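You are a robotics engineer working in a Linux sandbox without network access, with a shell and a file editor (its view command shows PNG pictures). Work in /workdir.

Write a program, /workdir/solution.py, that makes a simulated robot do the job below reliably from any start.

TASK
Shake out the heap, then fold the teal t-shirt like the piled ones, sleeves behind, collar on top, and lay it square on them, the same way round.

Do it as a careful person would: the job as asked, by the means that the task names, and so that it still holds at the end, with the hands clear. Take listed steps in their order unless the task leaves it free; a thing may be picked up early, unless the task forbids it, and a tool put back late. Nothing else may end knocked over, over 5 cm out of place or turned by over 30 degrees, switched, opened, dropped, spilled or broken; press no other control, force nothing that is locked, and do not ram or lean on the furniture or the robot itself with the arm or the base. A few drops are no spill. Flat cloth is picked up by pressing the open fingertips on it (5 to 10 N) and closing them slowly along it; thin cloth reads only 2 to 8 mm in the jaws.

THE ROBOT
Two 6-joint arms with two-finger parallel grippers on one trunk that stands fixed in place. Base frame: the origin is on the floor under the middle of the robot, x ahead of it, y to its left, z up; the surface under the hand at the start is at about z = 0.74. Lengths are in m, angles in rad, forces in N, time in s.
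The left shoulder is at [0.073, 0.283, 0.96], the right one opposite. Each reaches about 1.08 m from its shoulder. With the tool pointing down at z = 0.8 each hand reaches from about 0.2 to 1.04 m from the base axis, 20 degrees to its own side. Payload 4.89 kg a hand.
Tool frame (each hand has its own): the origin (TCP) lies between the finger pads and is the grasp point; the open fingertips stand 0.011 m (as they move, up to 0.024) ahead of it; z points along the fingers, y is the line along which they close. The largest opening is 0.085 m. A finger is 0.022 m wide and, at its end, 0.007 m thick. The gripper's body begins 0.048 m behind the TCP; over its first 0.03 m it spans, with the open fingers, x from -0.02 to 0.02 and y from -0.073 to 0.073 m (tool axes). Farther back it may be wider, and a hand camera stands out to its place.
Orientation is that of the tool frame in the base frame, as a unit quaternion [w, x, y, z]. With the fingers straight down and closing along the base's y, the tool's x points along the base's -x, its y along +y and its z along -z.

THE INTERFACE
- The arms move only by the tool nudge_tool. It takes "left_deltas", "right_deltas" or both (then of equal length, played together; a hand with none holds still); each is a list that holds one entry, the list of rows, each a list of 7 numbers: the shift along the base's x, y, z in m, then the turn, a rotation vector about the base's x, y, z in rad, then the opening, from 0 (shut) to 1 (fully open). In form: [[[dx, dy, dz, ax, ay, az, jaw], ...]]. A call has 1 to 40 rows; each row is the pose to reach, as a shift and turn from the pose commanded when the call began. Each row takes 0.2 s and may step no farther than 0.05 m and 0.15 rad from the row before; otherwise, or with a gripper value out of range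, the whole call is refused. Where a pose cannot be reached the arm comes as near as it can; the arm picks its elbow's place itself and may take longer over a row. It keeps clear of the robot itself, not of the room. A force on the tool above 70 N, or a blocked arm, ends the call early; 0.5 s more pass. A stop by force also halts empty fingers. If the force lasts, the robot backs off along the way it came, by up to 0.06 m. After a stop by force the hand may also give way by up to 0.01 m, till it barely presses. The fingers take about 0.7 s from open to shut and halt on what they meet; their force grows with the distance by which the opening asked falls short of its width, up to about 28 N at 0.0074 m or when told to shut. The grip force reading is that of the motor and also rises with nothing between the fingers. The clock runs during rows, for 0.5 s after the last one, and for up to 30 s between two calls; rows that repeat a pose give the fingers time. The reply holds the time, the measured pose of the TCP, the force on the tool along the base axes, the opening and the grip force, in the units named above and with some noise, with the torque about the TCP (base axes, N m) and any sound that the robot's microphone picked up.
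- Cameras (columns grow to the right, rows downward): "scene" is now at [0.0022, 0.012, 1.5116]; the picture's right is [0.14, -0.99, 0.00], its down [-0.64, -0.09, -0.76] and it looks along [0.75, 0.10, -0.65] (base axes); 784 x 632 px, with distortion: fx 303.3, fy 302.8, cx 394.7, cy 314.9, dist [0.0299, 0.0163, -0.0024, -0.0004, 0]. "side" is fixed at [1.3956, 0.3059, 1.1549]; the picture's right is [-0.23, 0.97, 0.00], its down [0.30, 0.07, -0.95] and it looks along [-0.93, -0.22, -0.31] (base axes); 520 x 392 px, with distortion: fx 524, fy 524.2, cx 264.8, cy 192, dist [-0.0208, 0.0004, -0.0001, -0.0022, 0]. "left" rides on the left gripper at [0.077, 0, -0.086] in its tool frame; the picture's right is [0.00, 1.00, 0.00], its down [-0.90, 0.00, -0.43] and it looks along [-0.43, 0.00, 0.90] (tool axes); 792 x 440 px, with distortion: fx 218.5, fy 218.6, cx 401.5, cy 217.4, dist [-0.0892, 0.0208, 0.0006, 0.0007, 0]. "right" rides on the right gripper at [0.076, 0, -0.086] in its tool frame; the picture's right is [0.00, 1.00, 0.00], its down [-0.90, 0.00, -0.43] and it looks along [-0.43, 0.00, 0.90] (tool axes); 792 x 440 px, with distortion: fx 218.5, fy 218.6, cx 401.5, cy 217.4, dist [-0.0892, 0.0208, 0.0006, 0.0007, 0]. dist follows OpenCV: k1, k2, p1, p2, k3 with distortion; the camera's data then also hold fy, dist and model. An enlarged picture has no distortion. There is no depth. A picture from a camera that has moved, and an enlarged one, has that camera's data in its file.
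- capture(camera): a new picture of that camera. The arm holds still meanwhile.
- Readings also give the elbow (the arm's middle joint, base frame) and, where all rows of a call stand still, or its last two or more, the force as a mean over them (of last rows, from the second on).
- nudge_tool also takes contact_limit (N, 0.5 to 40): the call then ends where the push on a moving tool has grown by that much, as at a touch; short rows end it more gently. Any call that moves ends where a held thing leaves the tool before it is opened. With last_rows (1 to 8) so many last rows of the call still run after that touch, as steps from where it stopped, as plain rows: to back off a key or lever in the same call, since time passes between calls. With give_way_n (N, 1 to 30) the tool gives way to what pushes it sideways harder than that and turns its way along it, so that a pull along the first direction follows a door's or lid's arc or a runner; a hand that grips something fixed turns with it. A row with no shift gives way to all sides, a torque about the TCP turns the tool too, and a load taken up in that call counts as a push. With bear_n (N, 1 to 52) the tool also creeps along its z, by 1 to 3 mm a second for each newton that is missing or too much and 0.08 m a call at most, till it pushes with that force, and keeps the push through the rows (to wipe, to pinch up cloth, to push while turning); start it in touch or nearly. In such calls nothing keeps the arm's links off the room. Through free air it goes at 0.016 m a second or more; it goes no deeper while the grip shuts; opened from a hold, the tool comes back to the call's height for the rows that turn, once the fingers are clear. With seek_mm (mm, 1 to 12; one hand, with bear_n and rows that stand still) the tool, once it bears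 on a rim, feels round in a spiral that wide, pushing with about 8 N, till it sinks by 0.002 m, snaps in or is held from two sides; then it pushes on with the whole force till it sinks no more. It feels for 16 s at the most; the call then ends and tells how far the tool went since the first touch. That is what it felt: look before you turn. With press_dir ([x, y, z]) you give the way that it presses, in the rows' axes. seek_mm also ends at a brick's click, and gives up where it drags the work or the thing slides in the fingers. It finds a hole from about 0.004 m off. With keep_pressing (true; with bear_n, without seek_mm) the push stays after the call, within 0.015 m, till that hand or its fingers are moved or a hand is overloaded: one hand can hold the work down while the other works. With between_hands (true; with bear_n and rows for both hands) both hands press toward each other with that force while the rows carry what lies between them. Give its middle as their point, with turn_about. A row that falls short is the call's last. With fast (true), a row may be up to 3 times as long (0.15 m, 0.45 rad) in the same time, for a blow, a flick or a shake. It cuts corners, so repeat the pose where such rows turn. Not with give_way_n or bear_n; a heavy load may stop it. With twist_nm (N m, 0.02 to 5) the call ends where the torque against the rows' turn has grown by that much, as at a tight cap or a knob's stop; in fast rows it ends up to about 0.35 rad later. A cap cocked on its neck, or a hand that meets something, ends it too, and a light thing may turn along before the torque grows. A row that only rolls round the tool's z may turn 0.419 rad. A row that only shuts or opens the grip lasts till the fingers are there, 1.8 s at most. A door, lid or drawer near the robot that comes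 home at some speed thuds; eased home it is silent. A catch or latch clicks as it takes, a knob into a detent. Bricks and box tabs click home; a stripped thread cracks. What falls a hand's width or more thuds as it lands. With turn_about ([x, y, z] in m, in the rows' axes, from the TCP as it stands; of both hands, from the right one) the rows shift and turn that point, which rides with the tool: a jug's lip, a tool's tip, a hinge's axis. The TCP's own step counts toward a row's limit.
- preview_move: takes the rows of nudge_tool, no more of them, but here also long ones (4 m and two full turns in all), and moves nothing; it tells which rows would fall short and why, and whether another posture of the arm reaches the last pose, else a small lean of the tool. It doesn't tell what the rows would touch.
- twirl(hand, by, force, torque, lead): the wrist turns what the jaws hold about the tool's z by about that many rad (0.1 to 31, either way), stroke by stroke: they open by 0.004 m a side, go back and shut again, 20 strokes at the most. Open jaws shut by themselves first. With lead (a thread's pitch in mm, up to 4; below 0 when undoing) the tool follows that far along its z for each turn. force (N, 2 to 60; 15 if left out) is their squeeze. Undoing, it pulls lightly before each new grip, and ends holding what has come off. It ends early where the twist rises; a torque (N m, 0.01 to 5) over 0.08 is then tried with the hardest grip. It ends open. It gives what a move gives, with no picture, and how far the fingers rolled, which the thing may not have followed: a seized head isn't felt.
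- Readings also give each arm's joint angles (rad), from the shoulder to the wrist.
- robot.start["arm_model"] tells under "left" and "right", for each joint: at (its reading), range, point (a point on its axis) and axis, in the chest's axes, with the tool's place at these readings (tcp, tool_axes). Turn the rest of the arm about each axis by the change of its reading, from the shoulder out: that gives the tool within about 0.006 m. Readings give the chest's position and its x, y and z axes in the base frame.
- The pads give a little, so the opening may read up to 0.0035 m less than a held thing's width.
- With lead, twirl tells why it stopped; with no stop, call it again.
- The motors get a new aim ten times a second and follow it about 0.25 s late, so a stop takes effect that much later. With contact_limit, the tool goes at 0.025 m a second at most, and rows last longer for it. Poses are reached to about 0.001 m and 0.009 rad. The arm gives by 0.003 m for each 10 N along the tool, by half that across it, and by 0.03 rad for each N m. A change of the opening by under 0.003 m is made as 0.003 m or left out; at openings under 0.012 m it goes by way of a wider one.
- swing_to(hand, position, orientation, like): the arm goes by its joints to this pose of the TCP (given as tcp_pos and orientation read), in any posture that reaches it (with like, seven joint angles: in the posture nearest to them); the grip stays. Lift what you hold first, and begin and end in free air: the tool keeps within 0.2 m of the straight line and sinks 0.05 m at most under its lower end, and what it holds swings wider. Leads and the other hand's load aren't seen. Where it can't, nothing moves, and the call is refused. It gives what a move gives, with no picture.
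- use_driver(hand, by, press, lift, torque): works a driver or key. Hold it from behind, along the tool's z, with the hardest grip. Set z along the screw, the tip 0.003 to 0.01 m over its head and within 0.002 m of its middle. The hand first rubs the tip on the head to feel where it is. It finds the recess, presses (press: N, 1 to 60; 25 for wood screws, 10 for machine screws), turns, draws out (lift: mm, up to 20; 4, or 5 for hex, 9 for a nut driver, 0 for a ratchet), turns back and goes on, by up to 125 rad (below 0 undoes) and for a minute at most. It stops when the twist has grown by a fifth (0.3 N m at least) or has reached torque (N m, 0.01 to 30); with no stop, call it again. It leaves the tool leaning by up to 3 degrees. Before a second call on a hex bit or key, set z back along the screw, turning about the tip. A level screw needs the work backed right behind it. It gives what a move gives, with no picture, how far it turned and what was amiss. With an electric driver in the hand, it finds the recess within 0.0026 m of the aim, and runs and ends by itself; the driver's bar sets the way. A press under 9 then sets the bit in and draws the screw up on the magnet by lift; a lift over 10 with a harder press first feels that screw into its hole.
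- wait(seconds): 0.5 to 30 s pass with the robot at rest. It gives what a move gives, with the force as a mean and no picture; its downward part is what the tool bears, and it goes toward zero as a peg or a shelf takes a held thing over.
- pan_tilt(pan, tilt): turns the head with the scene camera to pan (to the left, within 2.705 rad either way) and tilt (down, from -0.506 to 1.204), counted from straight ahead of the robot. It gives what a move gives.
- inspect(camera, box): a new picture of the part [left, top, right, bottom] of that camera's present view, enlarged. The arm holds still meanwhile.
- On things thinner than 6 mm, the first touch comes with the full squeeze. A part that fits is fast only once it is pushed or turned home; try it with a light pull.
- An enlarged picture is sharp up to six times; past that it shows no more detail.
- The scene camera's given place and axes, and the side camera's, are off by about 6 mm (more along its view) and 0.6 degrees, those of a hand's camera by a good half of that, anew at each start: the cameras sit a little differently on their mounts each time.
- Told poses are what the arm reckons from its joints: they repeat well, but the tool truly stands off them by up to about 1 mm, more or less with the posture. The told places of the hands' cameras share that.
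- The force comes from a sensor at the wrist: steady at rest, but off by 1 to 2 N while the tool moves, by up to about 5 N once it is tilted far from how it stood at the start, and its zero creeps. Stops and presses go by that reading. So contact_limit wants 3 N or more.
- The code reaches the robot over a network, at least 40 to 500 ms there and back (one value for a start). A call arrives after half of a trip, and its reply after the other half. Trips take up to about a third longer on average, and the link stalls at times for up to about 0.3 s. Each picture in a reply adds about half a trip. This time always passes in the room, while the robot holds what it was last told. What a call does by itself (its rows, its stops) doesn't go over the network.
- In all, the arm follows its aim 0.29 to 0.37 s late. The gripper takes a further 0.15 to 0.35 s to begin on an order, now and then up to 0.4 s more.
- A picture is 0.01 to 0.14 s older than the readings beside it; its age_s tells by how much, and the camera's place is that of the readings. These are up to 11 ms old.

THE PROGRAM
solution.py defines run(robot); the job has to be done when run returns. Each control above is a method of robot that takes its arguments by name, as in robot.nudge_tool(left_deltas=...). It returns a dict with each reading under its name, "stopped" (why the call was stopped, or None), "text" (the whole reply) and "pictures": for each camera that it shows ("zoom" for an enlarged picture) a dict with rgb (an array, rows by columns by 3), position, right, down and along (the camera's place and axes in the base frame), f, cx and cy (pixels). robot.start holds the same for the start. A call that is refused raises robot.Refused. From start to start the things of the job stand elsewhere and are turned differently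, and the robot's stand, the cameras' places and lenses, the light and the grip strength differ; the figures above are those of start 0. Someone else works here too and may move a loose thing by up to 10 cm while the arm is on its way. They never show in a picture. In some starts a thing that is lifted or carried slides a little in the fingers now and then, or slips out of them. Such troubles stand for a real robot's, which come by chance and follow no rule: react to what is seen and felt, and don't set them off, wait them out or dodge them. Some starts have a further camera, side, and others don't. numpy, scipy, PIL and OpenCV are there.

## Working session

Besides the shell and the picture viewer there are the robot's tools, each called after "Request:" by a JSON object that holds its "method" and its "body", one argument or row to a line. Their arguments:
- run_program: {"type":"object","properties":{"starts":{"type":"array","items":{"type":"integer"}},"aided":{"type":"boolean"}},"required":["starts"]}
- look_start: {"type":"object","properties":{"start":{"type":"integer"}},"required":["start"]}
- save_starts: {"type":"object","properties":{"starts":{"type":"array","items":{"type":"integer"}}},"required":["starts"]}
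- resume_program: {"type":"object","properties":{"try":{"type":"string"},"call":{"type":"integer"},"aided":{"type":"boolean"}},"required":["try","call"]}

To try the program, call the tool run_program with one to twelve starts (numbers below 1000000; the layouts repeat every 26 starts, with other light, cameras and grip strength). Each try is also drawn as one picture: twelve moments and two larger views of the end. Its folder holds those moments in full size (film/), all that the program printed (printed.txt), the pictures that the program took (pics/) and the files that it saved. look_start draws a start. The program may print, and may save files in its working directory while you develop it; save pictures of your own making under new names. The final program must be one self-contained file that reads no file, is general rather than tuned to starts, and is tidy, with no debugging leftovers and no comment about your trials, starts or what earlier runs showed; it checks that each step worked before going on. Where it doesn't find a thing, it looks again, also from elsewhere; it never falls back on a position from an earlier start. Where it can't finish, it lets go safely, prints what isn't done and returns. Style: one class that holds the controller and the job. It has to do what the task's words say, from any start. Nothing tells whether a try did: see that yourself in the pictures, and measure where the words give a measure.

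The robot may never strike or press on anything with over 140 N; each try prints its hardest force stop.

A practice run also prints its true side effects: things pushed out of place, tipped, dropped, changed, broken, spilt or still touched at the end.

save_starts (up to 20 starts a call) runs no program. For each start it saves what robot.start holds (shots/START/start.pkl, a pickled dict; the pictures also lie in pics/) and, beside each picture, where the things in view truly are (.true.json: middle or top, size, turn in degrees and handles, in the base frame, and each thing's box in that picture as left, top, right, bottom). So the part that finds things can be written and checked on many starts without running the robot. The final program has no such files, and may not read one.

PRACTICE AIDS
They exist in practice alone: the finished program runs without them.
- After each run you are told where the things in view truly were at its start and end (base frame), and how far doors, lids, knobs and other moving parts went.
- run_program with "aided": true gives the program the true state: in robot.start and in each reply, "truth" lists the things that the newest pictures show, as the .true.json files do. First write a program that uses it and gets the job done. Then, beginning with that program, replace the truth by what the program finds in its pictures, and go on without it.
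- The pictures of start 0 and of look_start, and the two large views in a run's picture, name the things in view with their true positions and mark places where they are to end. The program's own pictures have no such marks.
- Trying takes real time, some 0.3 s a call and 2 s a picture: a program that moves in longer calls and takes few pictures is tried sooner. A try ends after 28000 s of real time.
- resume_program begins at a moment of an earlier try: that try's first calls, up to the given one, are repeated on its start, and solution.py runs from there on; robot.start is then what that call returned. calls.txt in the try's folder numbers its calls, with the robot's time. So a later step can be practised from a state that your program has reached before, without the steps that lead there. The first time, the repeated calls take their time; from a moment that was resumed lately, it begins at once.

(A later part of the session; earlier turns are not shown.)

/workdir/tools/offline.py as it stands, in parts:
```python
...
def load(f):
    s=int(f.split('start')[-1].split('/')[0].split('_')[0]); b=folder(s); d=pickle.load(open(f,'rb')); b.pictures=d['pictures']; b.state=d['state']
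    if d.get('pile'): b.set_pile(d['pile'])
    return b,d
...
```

View /workdir/view/a.png

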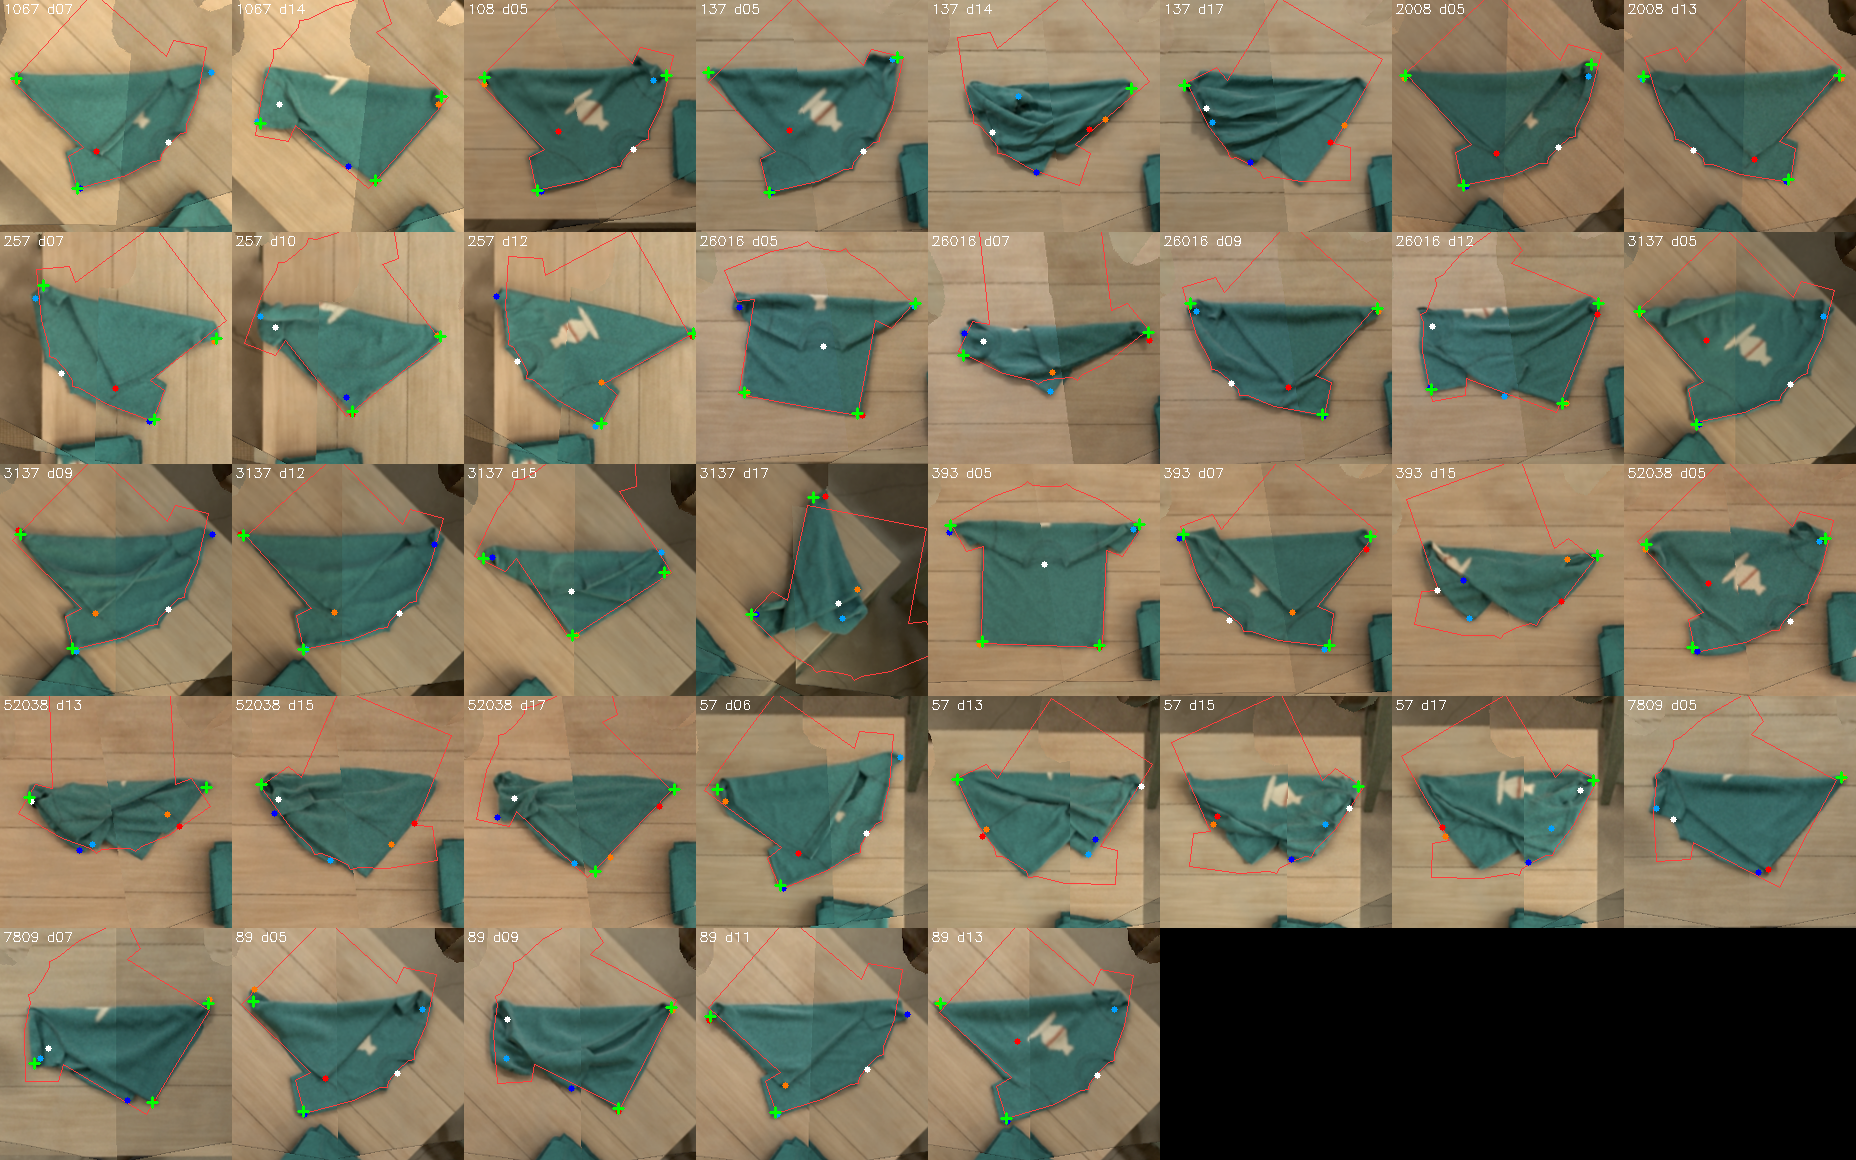

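```bash
cd /workdir/tools; cat t_pack.py; python3 t_pack.py '01[23]_*' 2>&1 | tail -40; grep -h "truth end" ../runs/01[23]_*/log.txt | head -5
```

```text
from offline import *
# t_pack.py globs... : packet measures in the true pile's axes
ims=[]
for f in [f for g in sys.argv[1:] for f in sorted(glob.glob(g))]:
    b,d=load(f)
    if not d.get('pile') or not d['truth']: continue
    P=[t for t in d['truth'] if t['name'].startswith('folded')]; S=[t for t in d['truth'] if t['name']=='teal t-shirt']
    if not P or not S: continue
    P=max(P,key=lambda t:t['centre'][2]); S=S[0]; c=np.array(P['centre'][:2]); A=axes_at(np.radians(P['yaw']+90))
    loc=lambda p:(np.array(p)[...,:2]-c)@A.T
    cs=loc(S['corners']); cs=cs[np.argsort(cs[:,0])]; fold=cs[:2][np.argsort(cs[:2,1])]; op=cs[2:][np.argsort(cs[2:,1])]; own=loc(S['own_corners'])
    if np.abs(cs).max()>0.2: continue
    mm=lambda a:np.round(np.array(a)*1000).astype(int).tolist()
    print(f.split('runs/')[1][:-4].replace('start',''),'fold',mm(fold),'open',mm(op),'W',mm([np.ptp(fold[:,1]),np.ptp(op[:,1])]),'L',mm(np.ptp(cs[:,0])),'hem',mm(own[:2]),'slv',mm(own[2:]),'neck',mm(loc(S['neck'])),'top',mm(S['top_z']-0.781))
    ims.append(draw(b,0.795,lines=[c+np.array([[1,1],[1,-1],[-1,-1],[-1,1]])*[.122,.1075]@A],truth=d['truth'],centre=c,half=0.18,scale=2.2,label=f.split('runs/')[1][:-4].replace('start','')))
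    n=ims[-1].shape[0]; im=cv2.warpAffine(ims[-1],cv2.getRotationMatrix2D((n/2,n/2),-(P['yaw']+90),1),(n,n)); cv2.putText(im,f.split('runs/')[1][:-4].replace('start',''),(3,n-5),0,.5,(255,255,0),1); ims[-1]=im
sheet([ims])
Traceback (most recent call last):
  File "/workdir/tools/t_pack.py", line 17, in <module>
    sheet([ims])
    ~~~~~^^^^^^^
  File "/workdir/tools/offline.py", line 36, in sheet
    z=np.zeros_like(rows[0][0]); per=min(max(map(len,rows)),width//z.shape[1])
                    ~~~~~~~^^^
IndexError: list index out of range
   truth end open 0.29 [[0.613, -0.128, 0.788], [0.473, -0.205, 0.799], [0.54, -0.131, 0.806], [0.545, -0.137, 0.789]] [0.577, -0.183, 0.78] top 0.816 corners [[0.355, -0.079, 0.798], [0.488, -0.246, 0.795], [0.656, -0.1, 0.787], [0.496, 0.058, 0.802]]
   truth end open 0.27 [[0.587, -0.133, 0.784], [0.557, -0.198, 0.786], [0.561, -0.118, 0.799], [0.543, -0.161, 0.802]] [0.578, -0.191, 0.776] top 0.818 corners [[0.486, 0.046, 0.806], [0.36, -0.08, 0.793], [0.495, -0.251, 0.784], [0.649, -0.096, 0.79]]
   truth end open 0.27 [[0.704, -0.077, 0.788], [0.701, -0.2, 0.783], [0.685, -0.119, 0.811], [0.675, -0.147, 0.793]] [0.745, -0.12, 0.776] top 0.821 corners [[0.511, -0.248, 0.791], [0.73, -0.244, 0.802], [0.766, -0.079, 0.795], [0.503, -0.061, 0.801]]
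   truth end open 0.29 [[0.642, -0.155, 0.792], [0.646, -0.297, 0.786], [0.588, -0.2, 0.792], [0.58, -0.262, 0.794]] [0.663, -0.232, 0.782] top 0.817 corners [[0.422, -0.161, 0.804], [0.443, -0.359, 0.796], [0.662, -0.344, 0.797], [0.634, -0.13, 0.786]]
   truth end open 0.29 [[0.659, 0.04, 0.786], [0.528, -0.071, 0.786], [0.591, 0.043, 0.797], [0.541, 0.015, 0.791]] [0.624, -0.004, 0.778] top 0.816 corners [[0.518, 0.22, 0.794], [0.384, 0.086, 0.796], [0.518, -0.083, 0.789], [0.682, 0.077, 0.79]]
```

View /workdir/view/a.png

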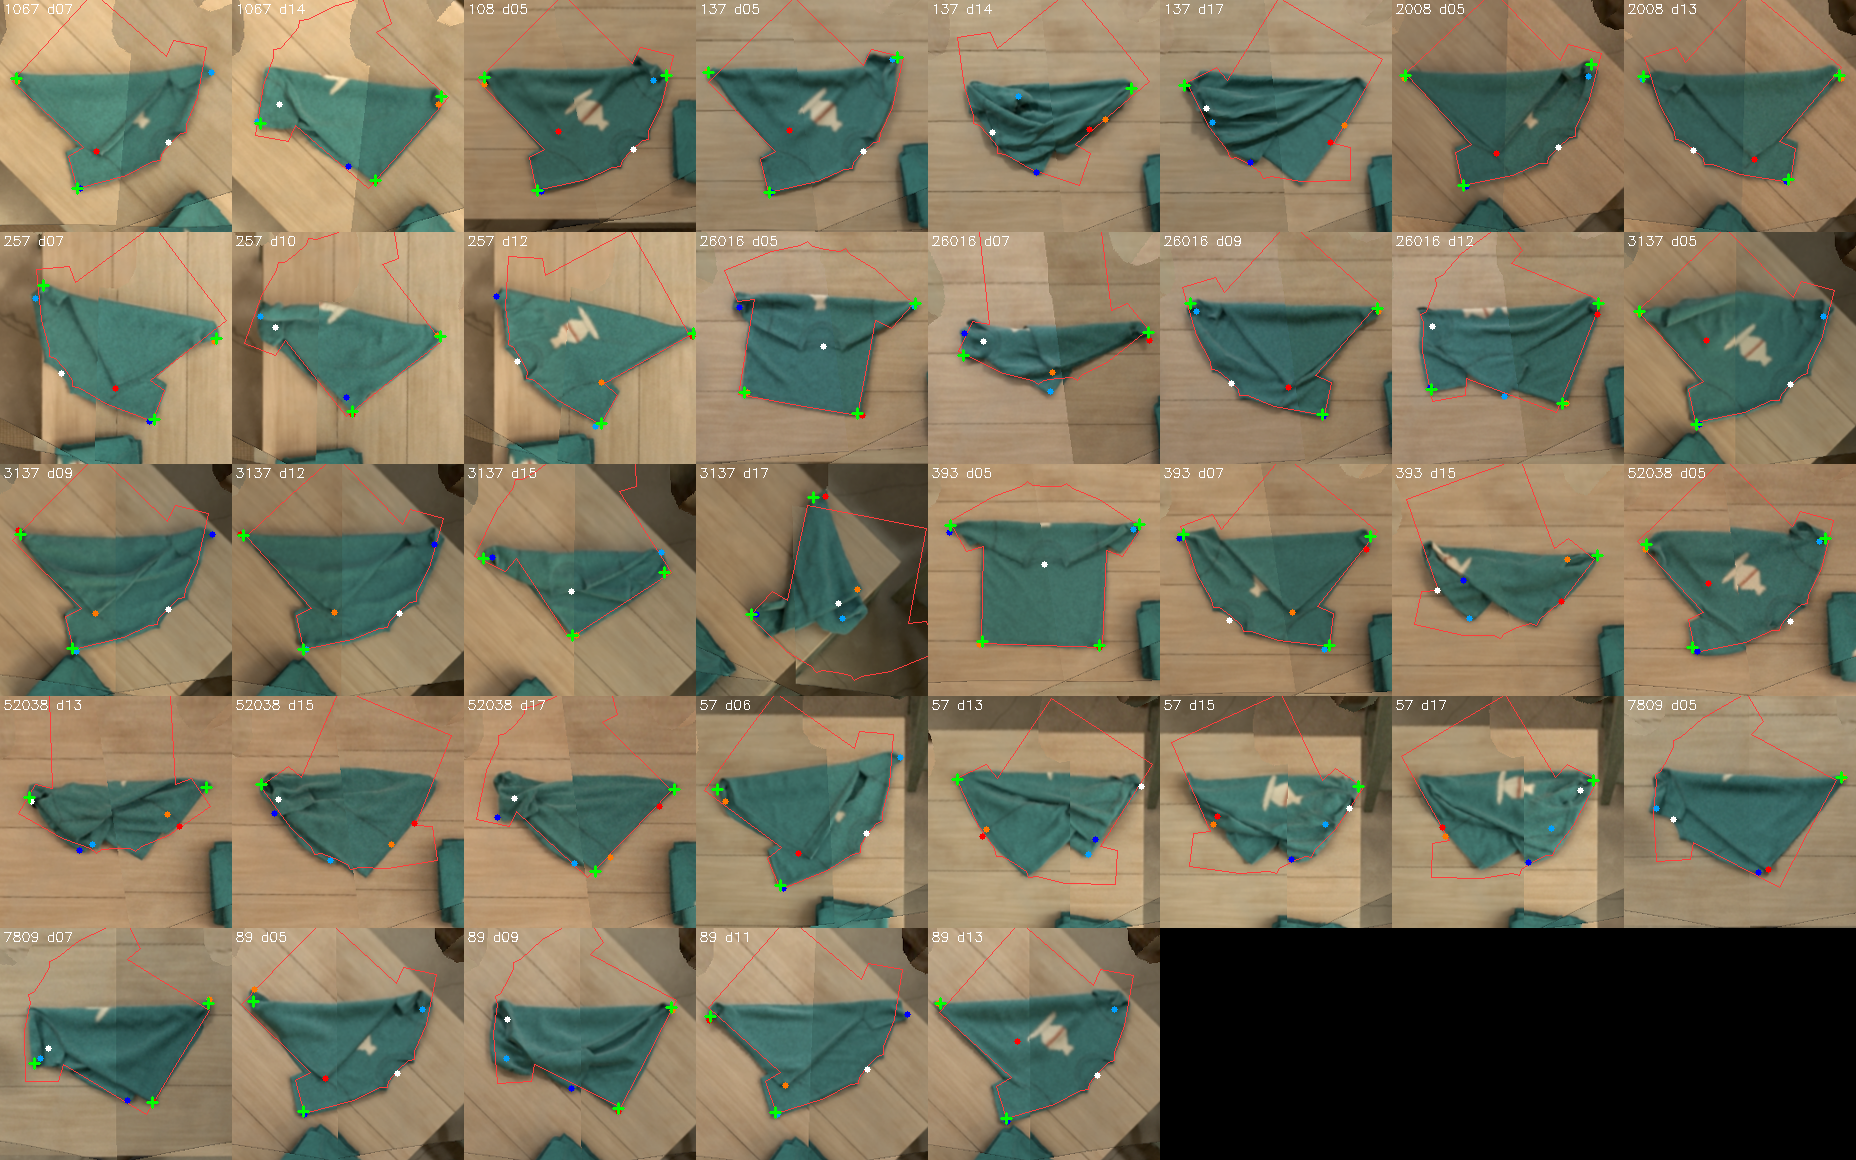

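```bash
cd /workdir/tools; python3 t_pack.py '/workdir/runs/01[23]_*/d*_end.pkl' 2>&1 | tail -40; python3 - <<'E'
import pickle
d=pickle.load(open('/workdir/runs/012_start137/'+[f for f in __import__('os').listdir('/workdir/runs/012_start137') if f.endswith('end.pkl')][0],'rb'))
for t in d['truth']: print(t)
E
grep -h "STACK span" ../runs/01[23]_*/log.txt
```

```text
012_1067/d11_end fold [[-109, -93], [-106, 103]] open [[103, -117], [119, 105]] W [197, 222] L 228 hem [[108, 54], [64, -99]] slv [[59, 1], [66, 0]] neck [122, -10] top 35
012_1067/d19_end fold [[-105, -91], [-105, 88]] open [[112, -116], [111, 103]] W [178, 218] L 216 hem [[93, 33], [118, -35]] slv [[64, 25], [82, -18]] neck [128, -15] top 37
012_108/d09_end fold [[-103, -94], [-115, 93]] open [[116, -86], [149, 80]] W [187, 166] L 263 hem [[87, 81], [86, -43]] slv [[68, 38], [59, 10]] neck [128, 38] top 40
012_137/d10_end fold [[-110, -98], [-114, 101]] open [[110, -102], [100, 114]] W [199, 216] L 223 hem [[106, 88], [98, -54]] slv [[48, 48], [35, -13]] neck [120, 10] top 36
012_2008/d10_end fold [[-114, -90], [-105, 100]] open [[98, -126], [113, 103]] W [189, 229] L 227 hem [[121, 60], [98, -110]] slv [[68, 17], [50, -37]] neck [124, 4] top 35
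012_2008/d18_end fold [[-115, -92], [-106, 113]] open [[111, -105], [108, 121]] W [205, 226] L 226 hem [[114, 90], [98, -26]] slv [[54, -12], [76, 10]] neck [121, -16] top 38
012_257/d16_end fold [[-117, -89], [-101, 106]] open [[124, -111], [110, 123]] W [195, 234] L 241 hem [[119, 94], [98, -76]] slv [[93, -7], [73, -12]] neck [135, -23] top 34
012_393/d11_end fold [[-110, -97], [-102, 102]] open [[124, -113], [131, 79]] W [199, 192] L 241 hem [[84, 50], [97, -78]] slv [[47, 2], [71, -35]] neck [120, -47] top 39
012_52038/d09_end fold [[-100, -115], [-104, 104]] open [[97, -130], [113, 87]] W [219, 217] L 217 hem [[104, 28], [104, -114]] slv [[62, -19], [39, -1]] neck [127, 8] top 36
012_7809/d12_end fold [[-121, -85], [-113, 96]] open [[65, -106], [114, 92]] W [181, 198] L 235 hem [[88, 16], [45, -53]] slv [[50, 11], [32, -20]] neck [99, 8] top 45
012_89/d17_end fold [[-115, -87], [-99, 96]] open [[97, -121], [126, 90]] W [182, 211] L 241 hem [[118, 36], [106, -85]] slv [[67, -1], [63, -35]] neck [129, 2] top 41
013_210/d09_end fold [[-114, -100], [-115, 89]] open [[93, -134], [89, 116]] W [188, 249] L 208 hem [[100, 92], [88, -94]] slv [[63, 5], [45, -22]] neck [115, -9] top 40
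013_210/d10_end fold [[-123, -83], [-109, 106]] open [[96, -117], [111, 117]] W [188, 235] L 233 hem [[119, 77], [106, -80]] slv [[53, 9], [48, -13]] neck [107, -9] top 40
013_2600/d09_end fold [[-121, -104], [-122, 89]] open [[91, -133], [103, 96]] W [193, 230] L 225 hem [[82, 63], [99, -87]] slv [[59, 0], [48, -5]] neck [110, -8] top 38
013_2600/d10_end fold [[-121, -101], [-119, 99]] open [[72, -145], [104, 92]] W [200, 237] L 226 hem [[107, 43], [109, -82]] slv [[72, -30], [51, 5]] neck [103, -10] top 34
013_411/d16_end fold [[-112, -100], [-120, 85]] open [[108, -119], [106, 100]] W [185, 219] L 229 hem [[93, 74], [96, -43]] slv [[52, 22], [53, -29]] neck [118, -18] top 35
013_411/d17_end fold [[-114, -95], [-121, 98]] open [[88, -124], [101, 117]] W [193, 241] L 222 hem [[104, 64], [95, -41]] slv [[49, 30], [48, -12]] neck [108, -14] top 32
013_411/d18_end fold [[-114, -96], [-122, 98]] open [[88, -124], [101, 117]] W [194, 241] L 223 hem [[104, 64], [95, -41]] slv [[49, 30], [48, -12]] neck [108, -14] top 32
013_529/d09_end fold [[-120, -98], [-117, 84]] open [[105, -84], [99, 73]] W [183, 157] L 225 hem [[68, 23], [52, -54]] slv [[35, -4], [23, -8]] neck [78, -12] top 44
013_529/d10_end fold [[-130, -94], [-122, 93]] open [[91, -93], [89, 100]] W [187, 193] L 222 hem [[80, 45], [44, -62]] slv [[24, -30], [17, -8]] neck [90, -13] top 45
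013_529/d11_end fold [[-133, -95], [-122, 94]] open [[85, -100], [89, 100]] W [188, 199] L 222 hem [[80, 45], [44, -62]] slv [[24, -30], [17, -8]] neck [90, -13] top 44
(1264, 1896, 3)
{'name': 'teal t-shirt', 'centre': [0.539, -0.247, 0.794], 'corners': [[0.422, -0.161, 0.804], [0.443, -0.359, 0.796], [0.662, -0.344, 0.797], [0.634, -0.13, 0.786]], 'top_z': 0.817, 'own_corners': [[0.642, -0.155, 0.792], [0.646, -0.297, 0.786], [0.588, -0.2, 0.792], [0.58, -0.262, 0.794]], 'lies_open': 0.29, 'neck': [0.663, -0.232, 0.782]}
{'name': 'folded teal t-shirt', 'centre': [0.544, -0.252, 0.771], 'size': [0.215, 0.244, 0.021], 'yaw': -85.0, 'tilt': 0, 'foot_top_z': [0.761, 0.781]}
{'name': 'folded teal t-shirt', 'centre': [0.557, -0.244, 0.75], 'size': [0.215, 0.244, 0.021], 'yaw': -87.0, 'tilt': 0, 'foot_top_z': [0.738, 0.762]}
STACK span 0.126 gap 0.018
STACK span 0.105 gap 0.015
STACK span 0.108 gap 0.03
STACK span 0.108 gap 0.03
STACK span 0.127 gap 0.018
STACK span 0.104 gap 0.041
STACK span 0.108 gap 0.045
STACK span 0.108 gap 0.075
STACK span 0.108 gap 0.03
STACK span 0.126 gap 0.018
STACK span 0.127 gap 0.018
STACK span 0.128 gap 0.047
STACK span 0.128 gap 0.02
STACK span 0.128 gap 0.049
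STACK span 0.127 gap 0.022
```

View /workdir/view/a.png

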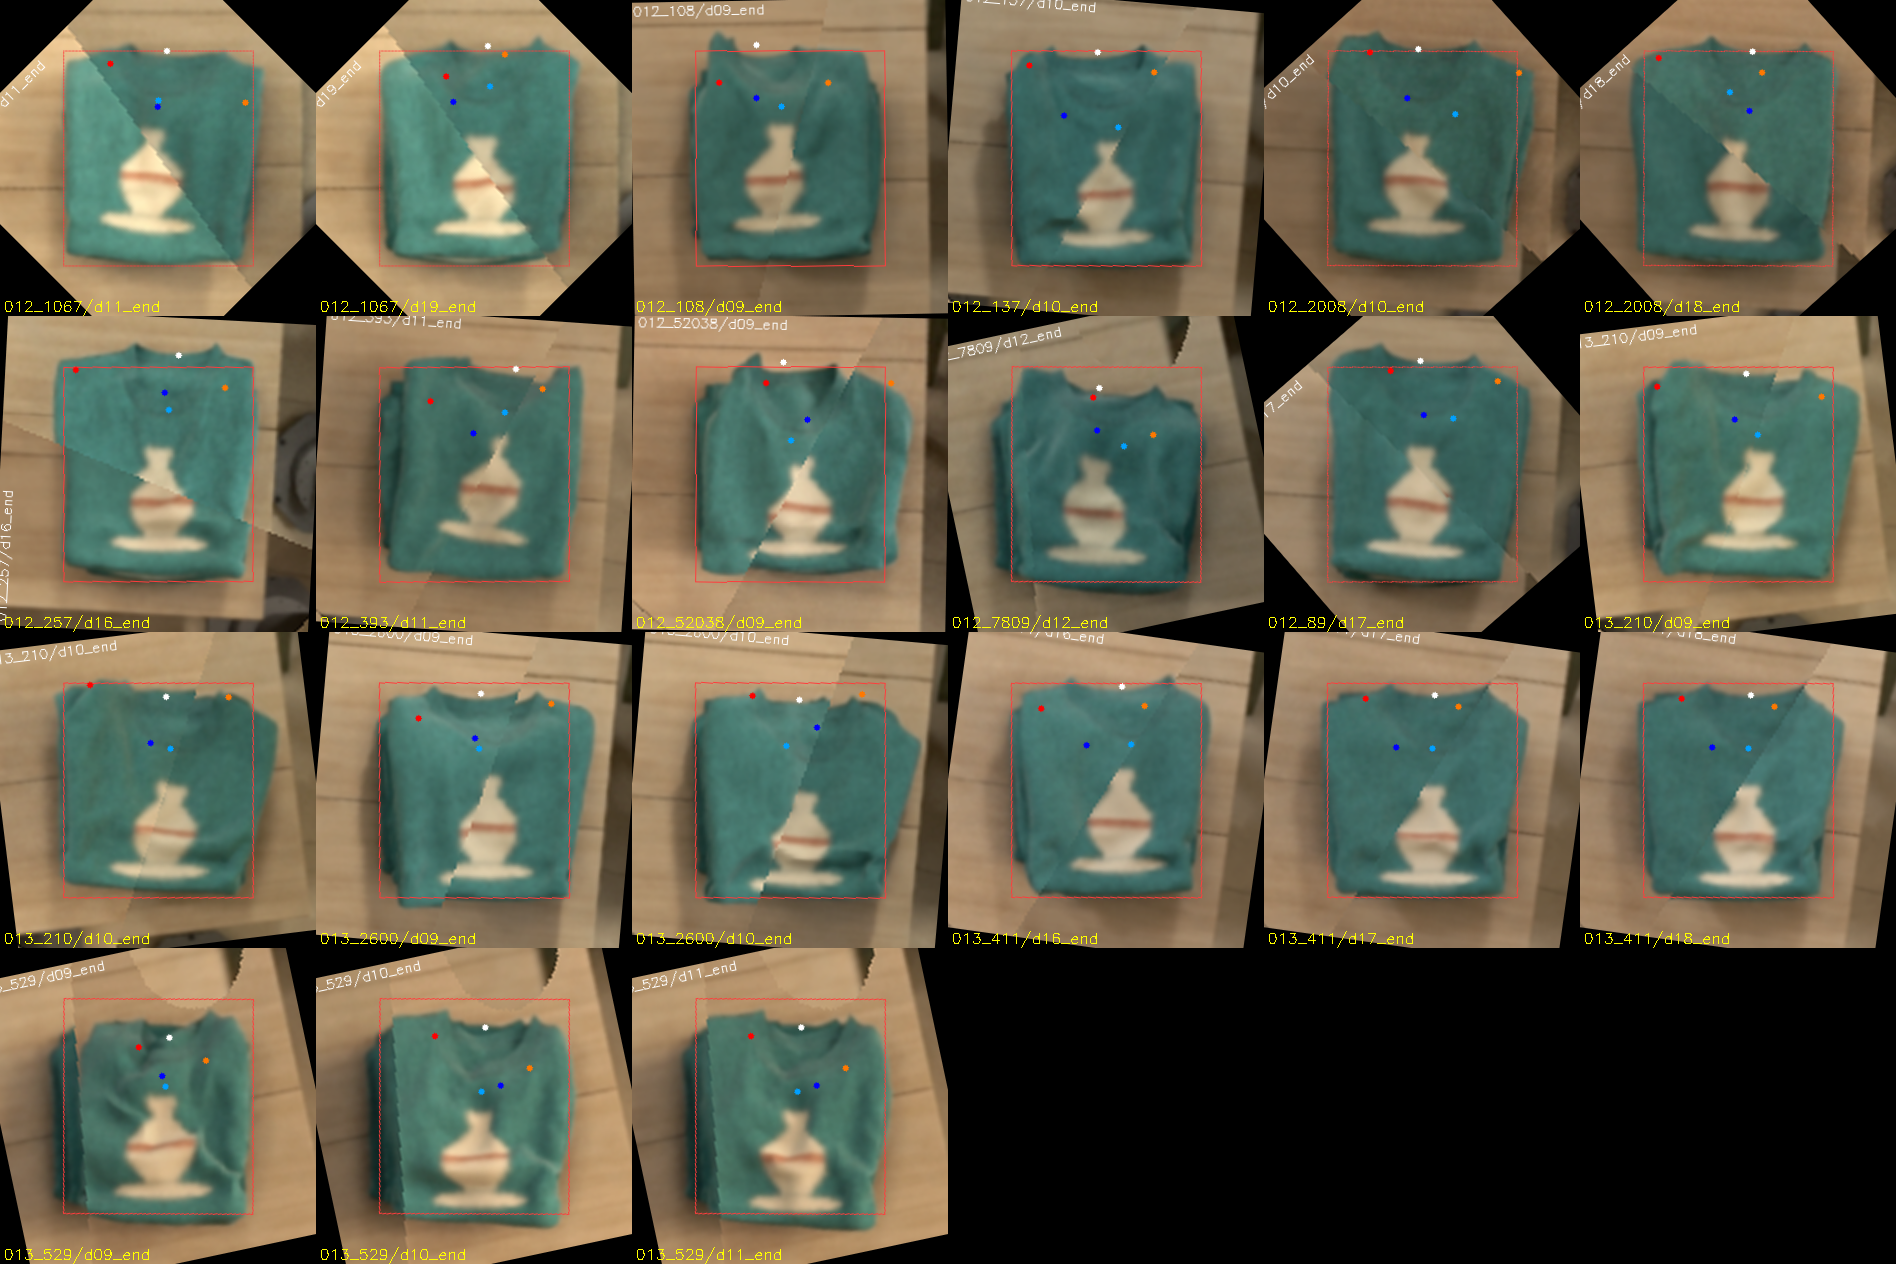

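```bash
cd /workdir/tools; time python3 synth.py 2>&1 | grep -v "^The t"; cat mock.py
```

```text
0 94 cpu3 diag spread side lay 0.128 gap 0.033 on
1 91 cpu3 diag spread side lay 0.125 gap 0.014 on
2 94 cpu3 diag spread side lay 0.128 gap 0.046 on
3 94 cpu3 diag spread side lay 0.128 gap 0.042 on
4 93 cpu3 diag spread side lay 0.128 gap 0.019 on
5 94 cpu3 diag spread side lay 0.128 gap 0.035 on
6 93 cpu3 diag spread side lay 0.128 gap 0.017 on
7 94 cpu3 diag spread side lay 0.128 gap 0.047 on
8 95 cpu3 diag spread side lay 0.128 gap 0.042 on
9 95 cpu5 diag spread side lay 0.127 gap 0.019 on
10 94 cpu3 diag spread side lay 0.128 gap 0.039 on
11 93 cpu2 diag spread side lay 0.127 gap 0.014 on
12 95 cpu3 diag spread side lay 0.128 gap 0.042 on
13 94 cpu4 diag spread side lay 0.128 gap 0.048 on
14 94 cpu3 diag spread side lay 0.128 gap 0.048 on
15 94 cpu2 diag spread side lay 0.128 gap 0.096 on
16 94 cpu3 diag spread side lay 0.128 gap 0.049 on
17 92 cpu2 diag spread side lay 0.127 gap 0.014 on
18 94 cpu2 diag spread side lay 0.128 gap 0.047 on
19 95 cpu3 diag spread side lay 0.128 gap 0.048 on
20 95 cpu3 diag spread side lay 0.128 gap 0.095 on
21 94 cpu3 diag spread side lay 0.128 gap 0.047 on
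22 94 cpu3 diag spread side lay 0.128 gap 0.047 on
23 125 cpu6 diag CORNERls diag spread side lay 0.128 gap 0.021 on
24 94 cpu3 diag spread side lay 0.128 gap 0.048 on
25 95 cpu3 diag spread side lay 0.128 gap 0.095 on
(990, 1890, 3)
import sys,pickle,json,os,importlib.util,numpy as np,cv2
from scipy.spatial.transform import Rotation as Rot
sys.path.insert(0,'/workdir/tools')
from cam import project
class Mock:
    class Refused(Exception): pass
    def __init__(s,n):
        s.start=pickle.load(open(f'/workdir/shots/{n}/start.pkl','rb'))
        s.start['truth']=json.load(open(f'/workdir/shots/{n}/pics/000_scene.true.json'))['things']
        s.st={k:v for k,v in s.start.items() if k not in('pictures','arm_model')}; s.st['text']=''
    def R(s,h): w,x,y,z=s.st[h+'_orientation']; return Rot.from_quat([x,y,z,w])
    def nudge_tool(s,fast=False,**k):
        s.st=dict(s.st); n=set()
        if fast and ('bear_n' in k or 'give_way_n' in k): raise s.Refused('fast+bear')
        for h in('left','right'):
            if h+'_deltas' not in k: continue
            rows=np.array(k[h+'_deltas'][0]); n.add(len(rows)); assert 1<=len(rows)<=40
            d=np.diff(np.vstack([np.zeros(7),rows]),axis=0); f=3 if fast else 1
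            if np.linalg.norm(d[:,:3],axis=1).max()>0.05*f or np.linalg.norm(d[:,3:6],axis=1).max()>0.15*f: raise s.Refused(f'step {d}')
            s.st[h+'_tcp_pos']=(np.array(s.st[h+'_tcp_pos'])+rows[-1,:3]).tolist()
            x,y,z,w=(Rot.from_rotvec(rows[-1,3:6])*s.R(h)).as_quat(); s.st[h+'_orientation']=[w,x,y,z]
            s.st[h+'_grip_width']=max(0.004,0.085*rows[-1,6])
        assert len(n)==1
        s.st['clock']=round(s.st['clock']+0.2*n.pop()+0.8,1); return s.st
    def wait(s,seconds): return s.st
    def swing_to(s,**k): return s.st
    def pan_tilt(s,pan,tilt): return s.st
    def capture(s,camera):
        sc=s.start['pictures']['scene']; p=dict(s.start['pictures'][camera]); s.st['clock']+=0.3
        if camera in('left','right'):
            R=s.R(camera); p['position']=np.array(s.st[camera+'_tcp_pos'])+R.apply([0.077,0,-0.086]); p['right']=R.apply([0,1,0]); p['down']=R.apply([-0.903,0,-0.43]); p['along']=R.apply([-0.43,0,0.903]); p['dist']=np.zeros(5)
            v,u=np.mgrid[:440,:792]; ray=p['along']+((u-p['cx'])/p['f'])[...,None]*p['right']+((v-p['cy'])/p['f'])[...,None]*p['down']
            P=p['position']+ray*((0.74-p['position'][2])/np.minimum(ray[...,2],-1e-3))[...,None]
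            uv=project(sc,P).astype(np.float32); p['rgb']=cv2.remap(sc['rgb'],uv[...,0],uv[...,1],cv2.INTER_LINEAR)
        return dict(pictures={camera:p},text='',stopped=None,truth=s.start['truth'])
if __name__=='__main__':
    os.makedirs('/tmp/mock',exist_ok=True); os.chdir('/tmp/mock')
    sp=importlib.util.spec_from_file_location('solution','/workdir/solution.py'); m=importlib.util.module_from_spec(sp); sp.loader.exec_module(m)
    for n in sys.argv[1:]: m.run(Mock(int(n)))
real	1m21.064s
user	1m20.366s
sys	0m0.587s
```

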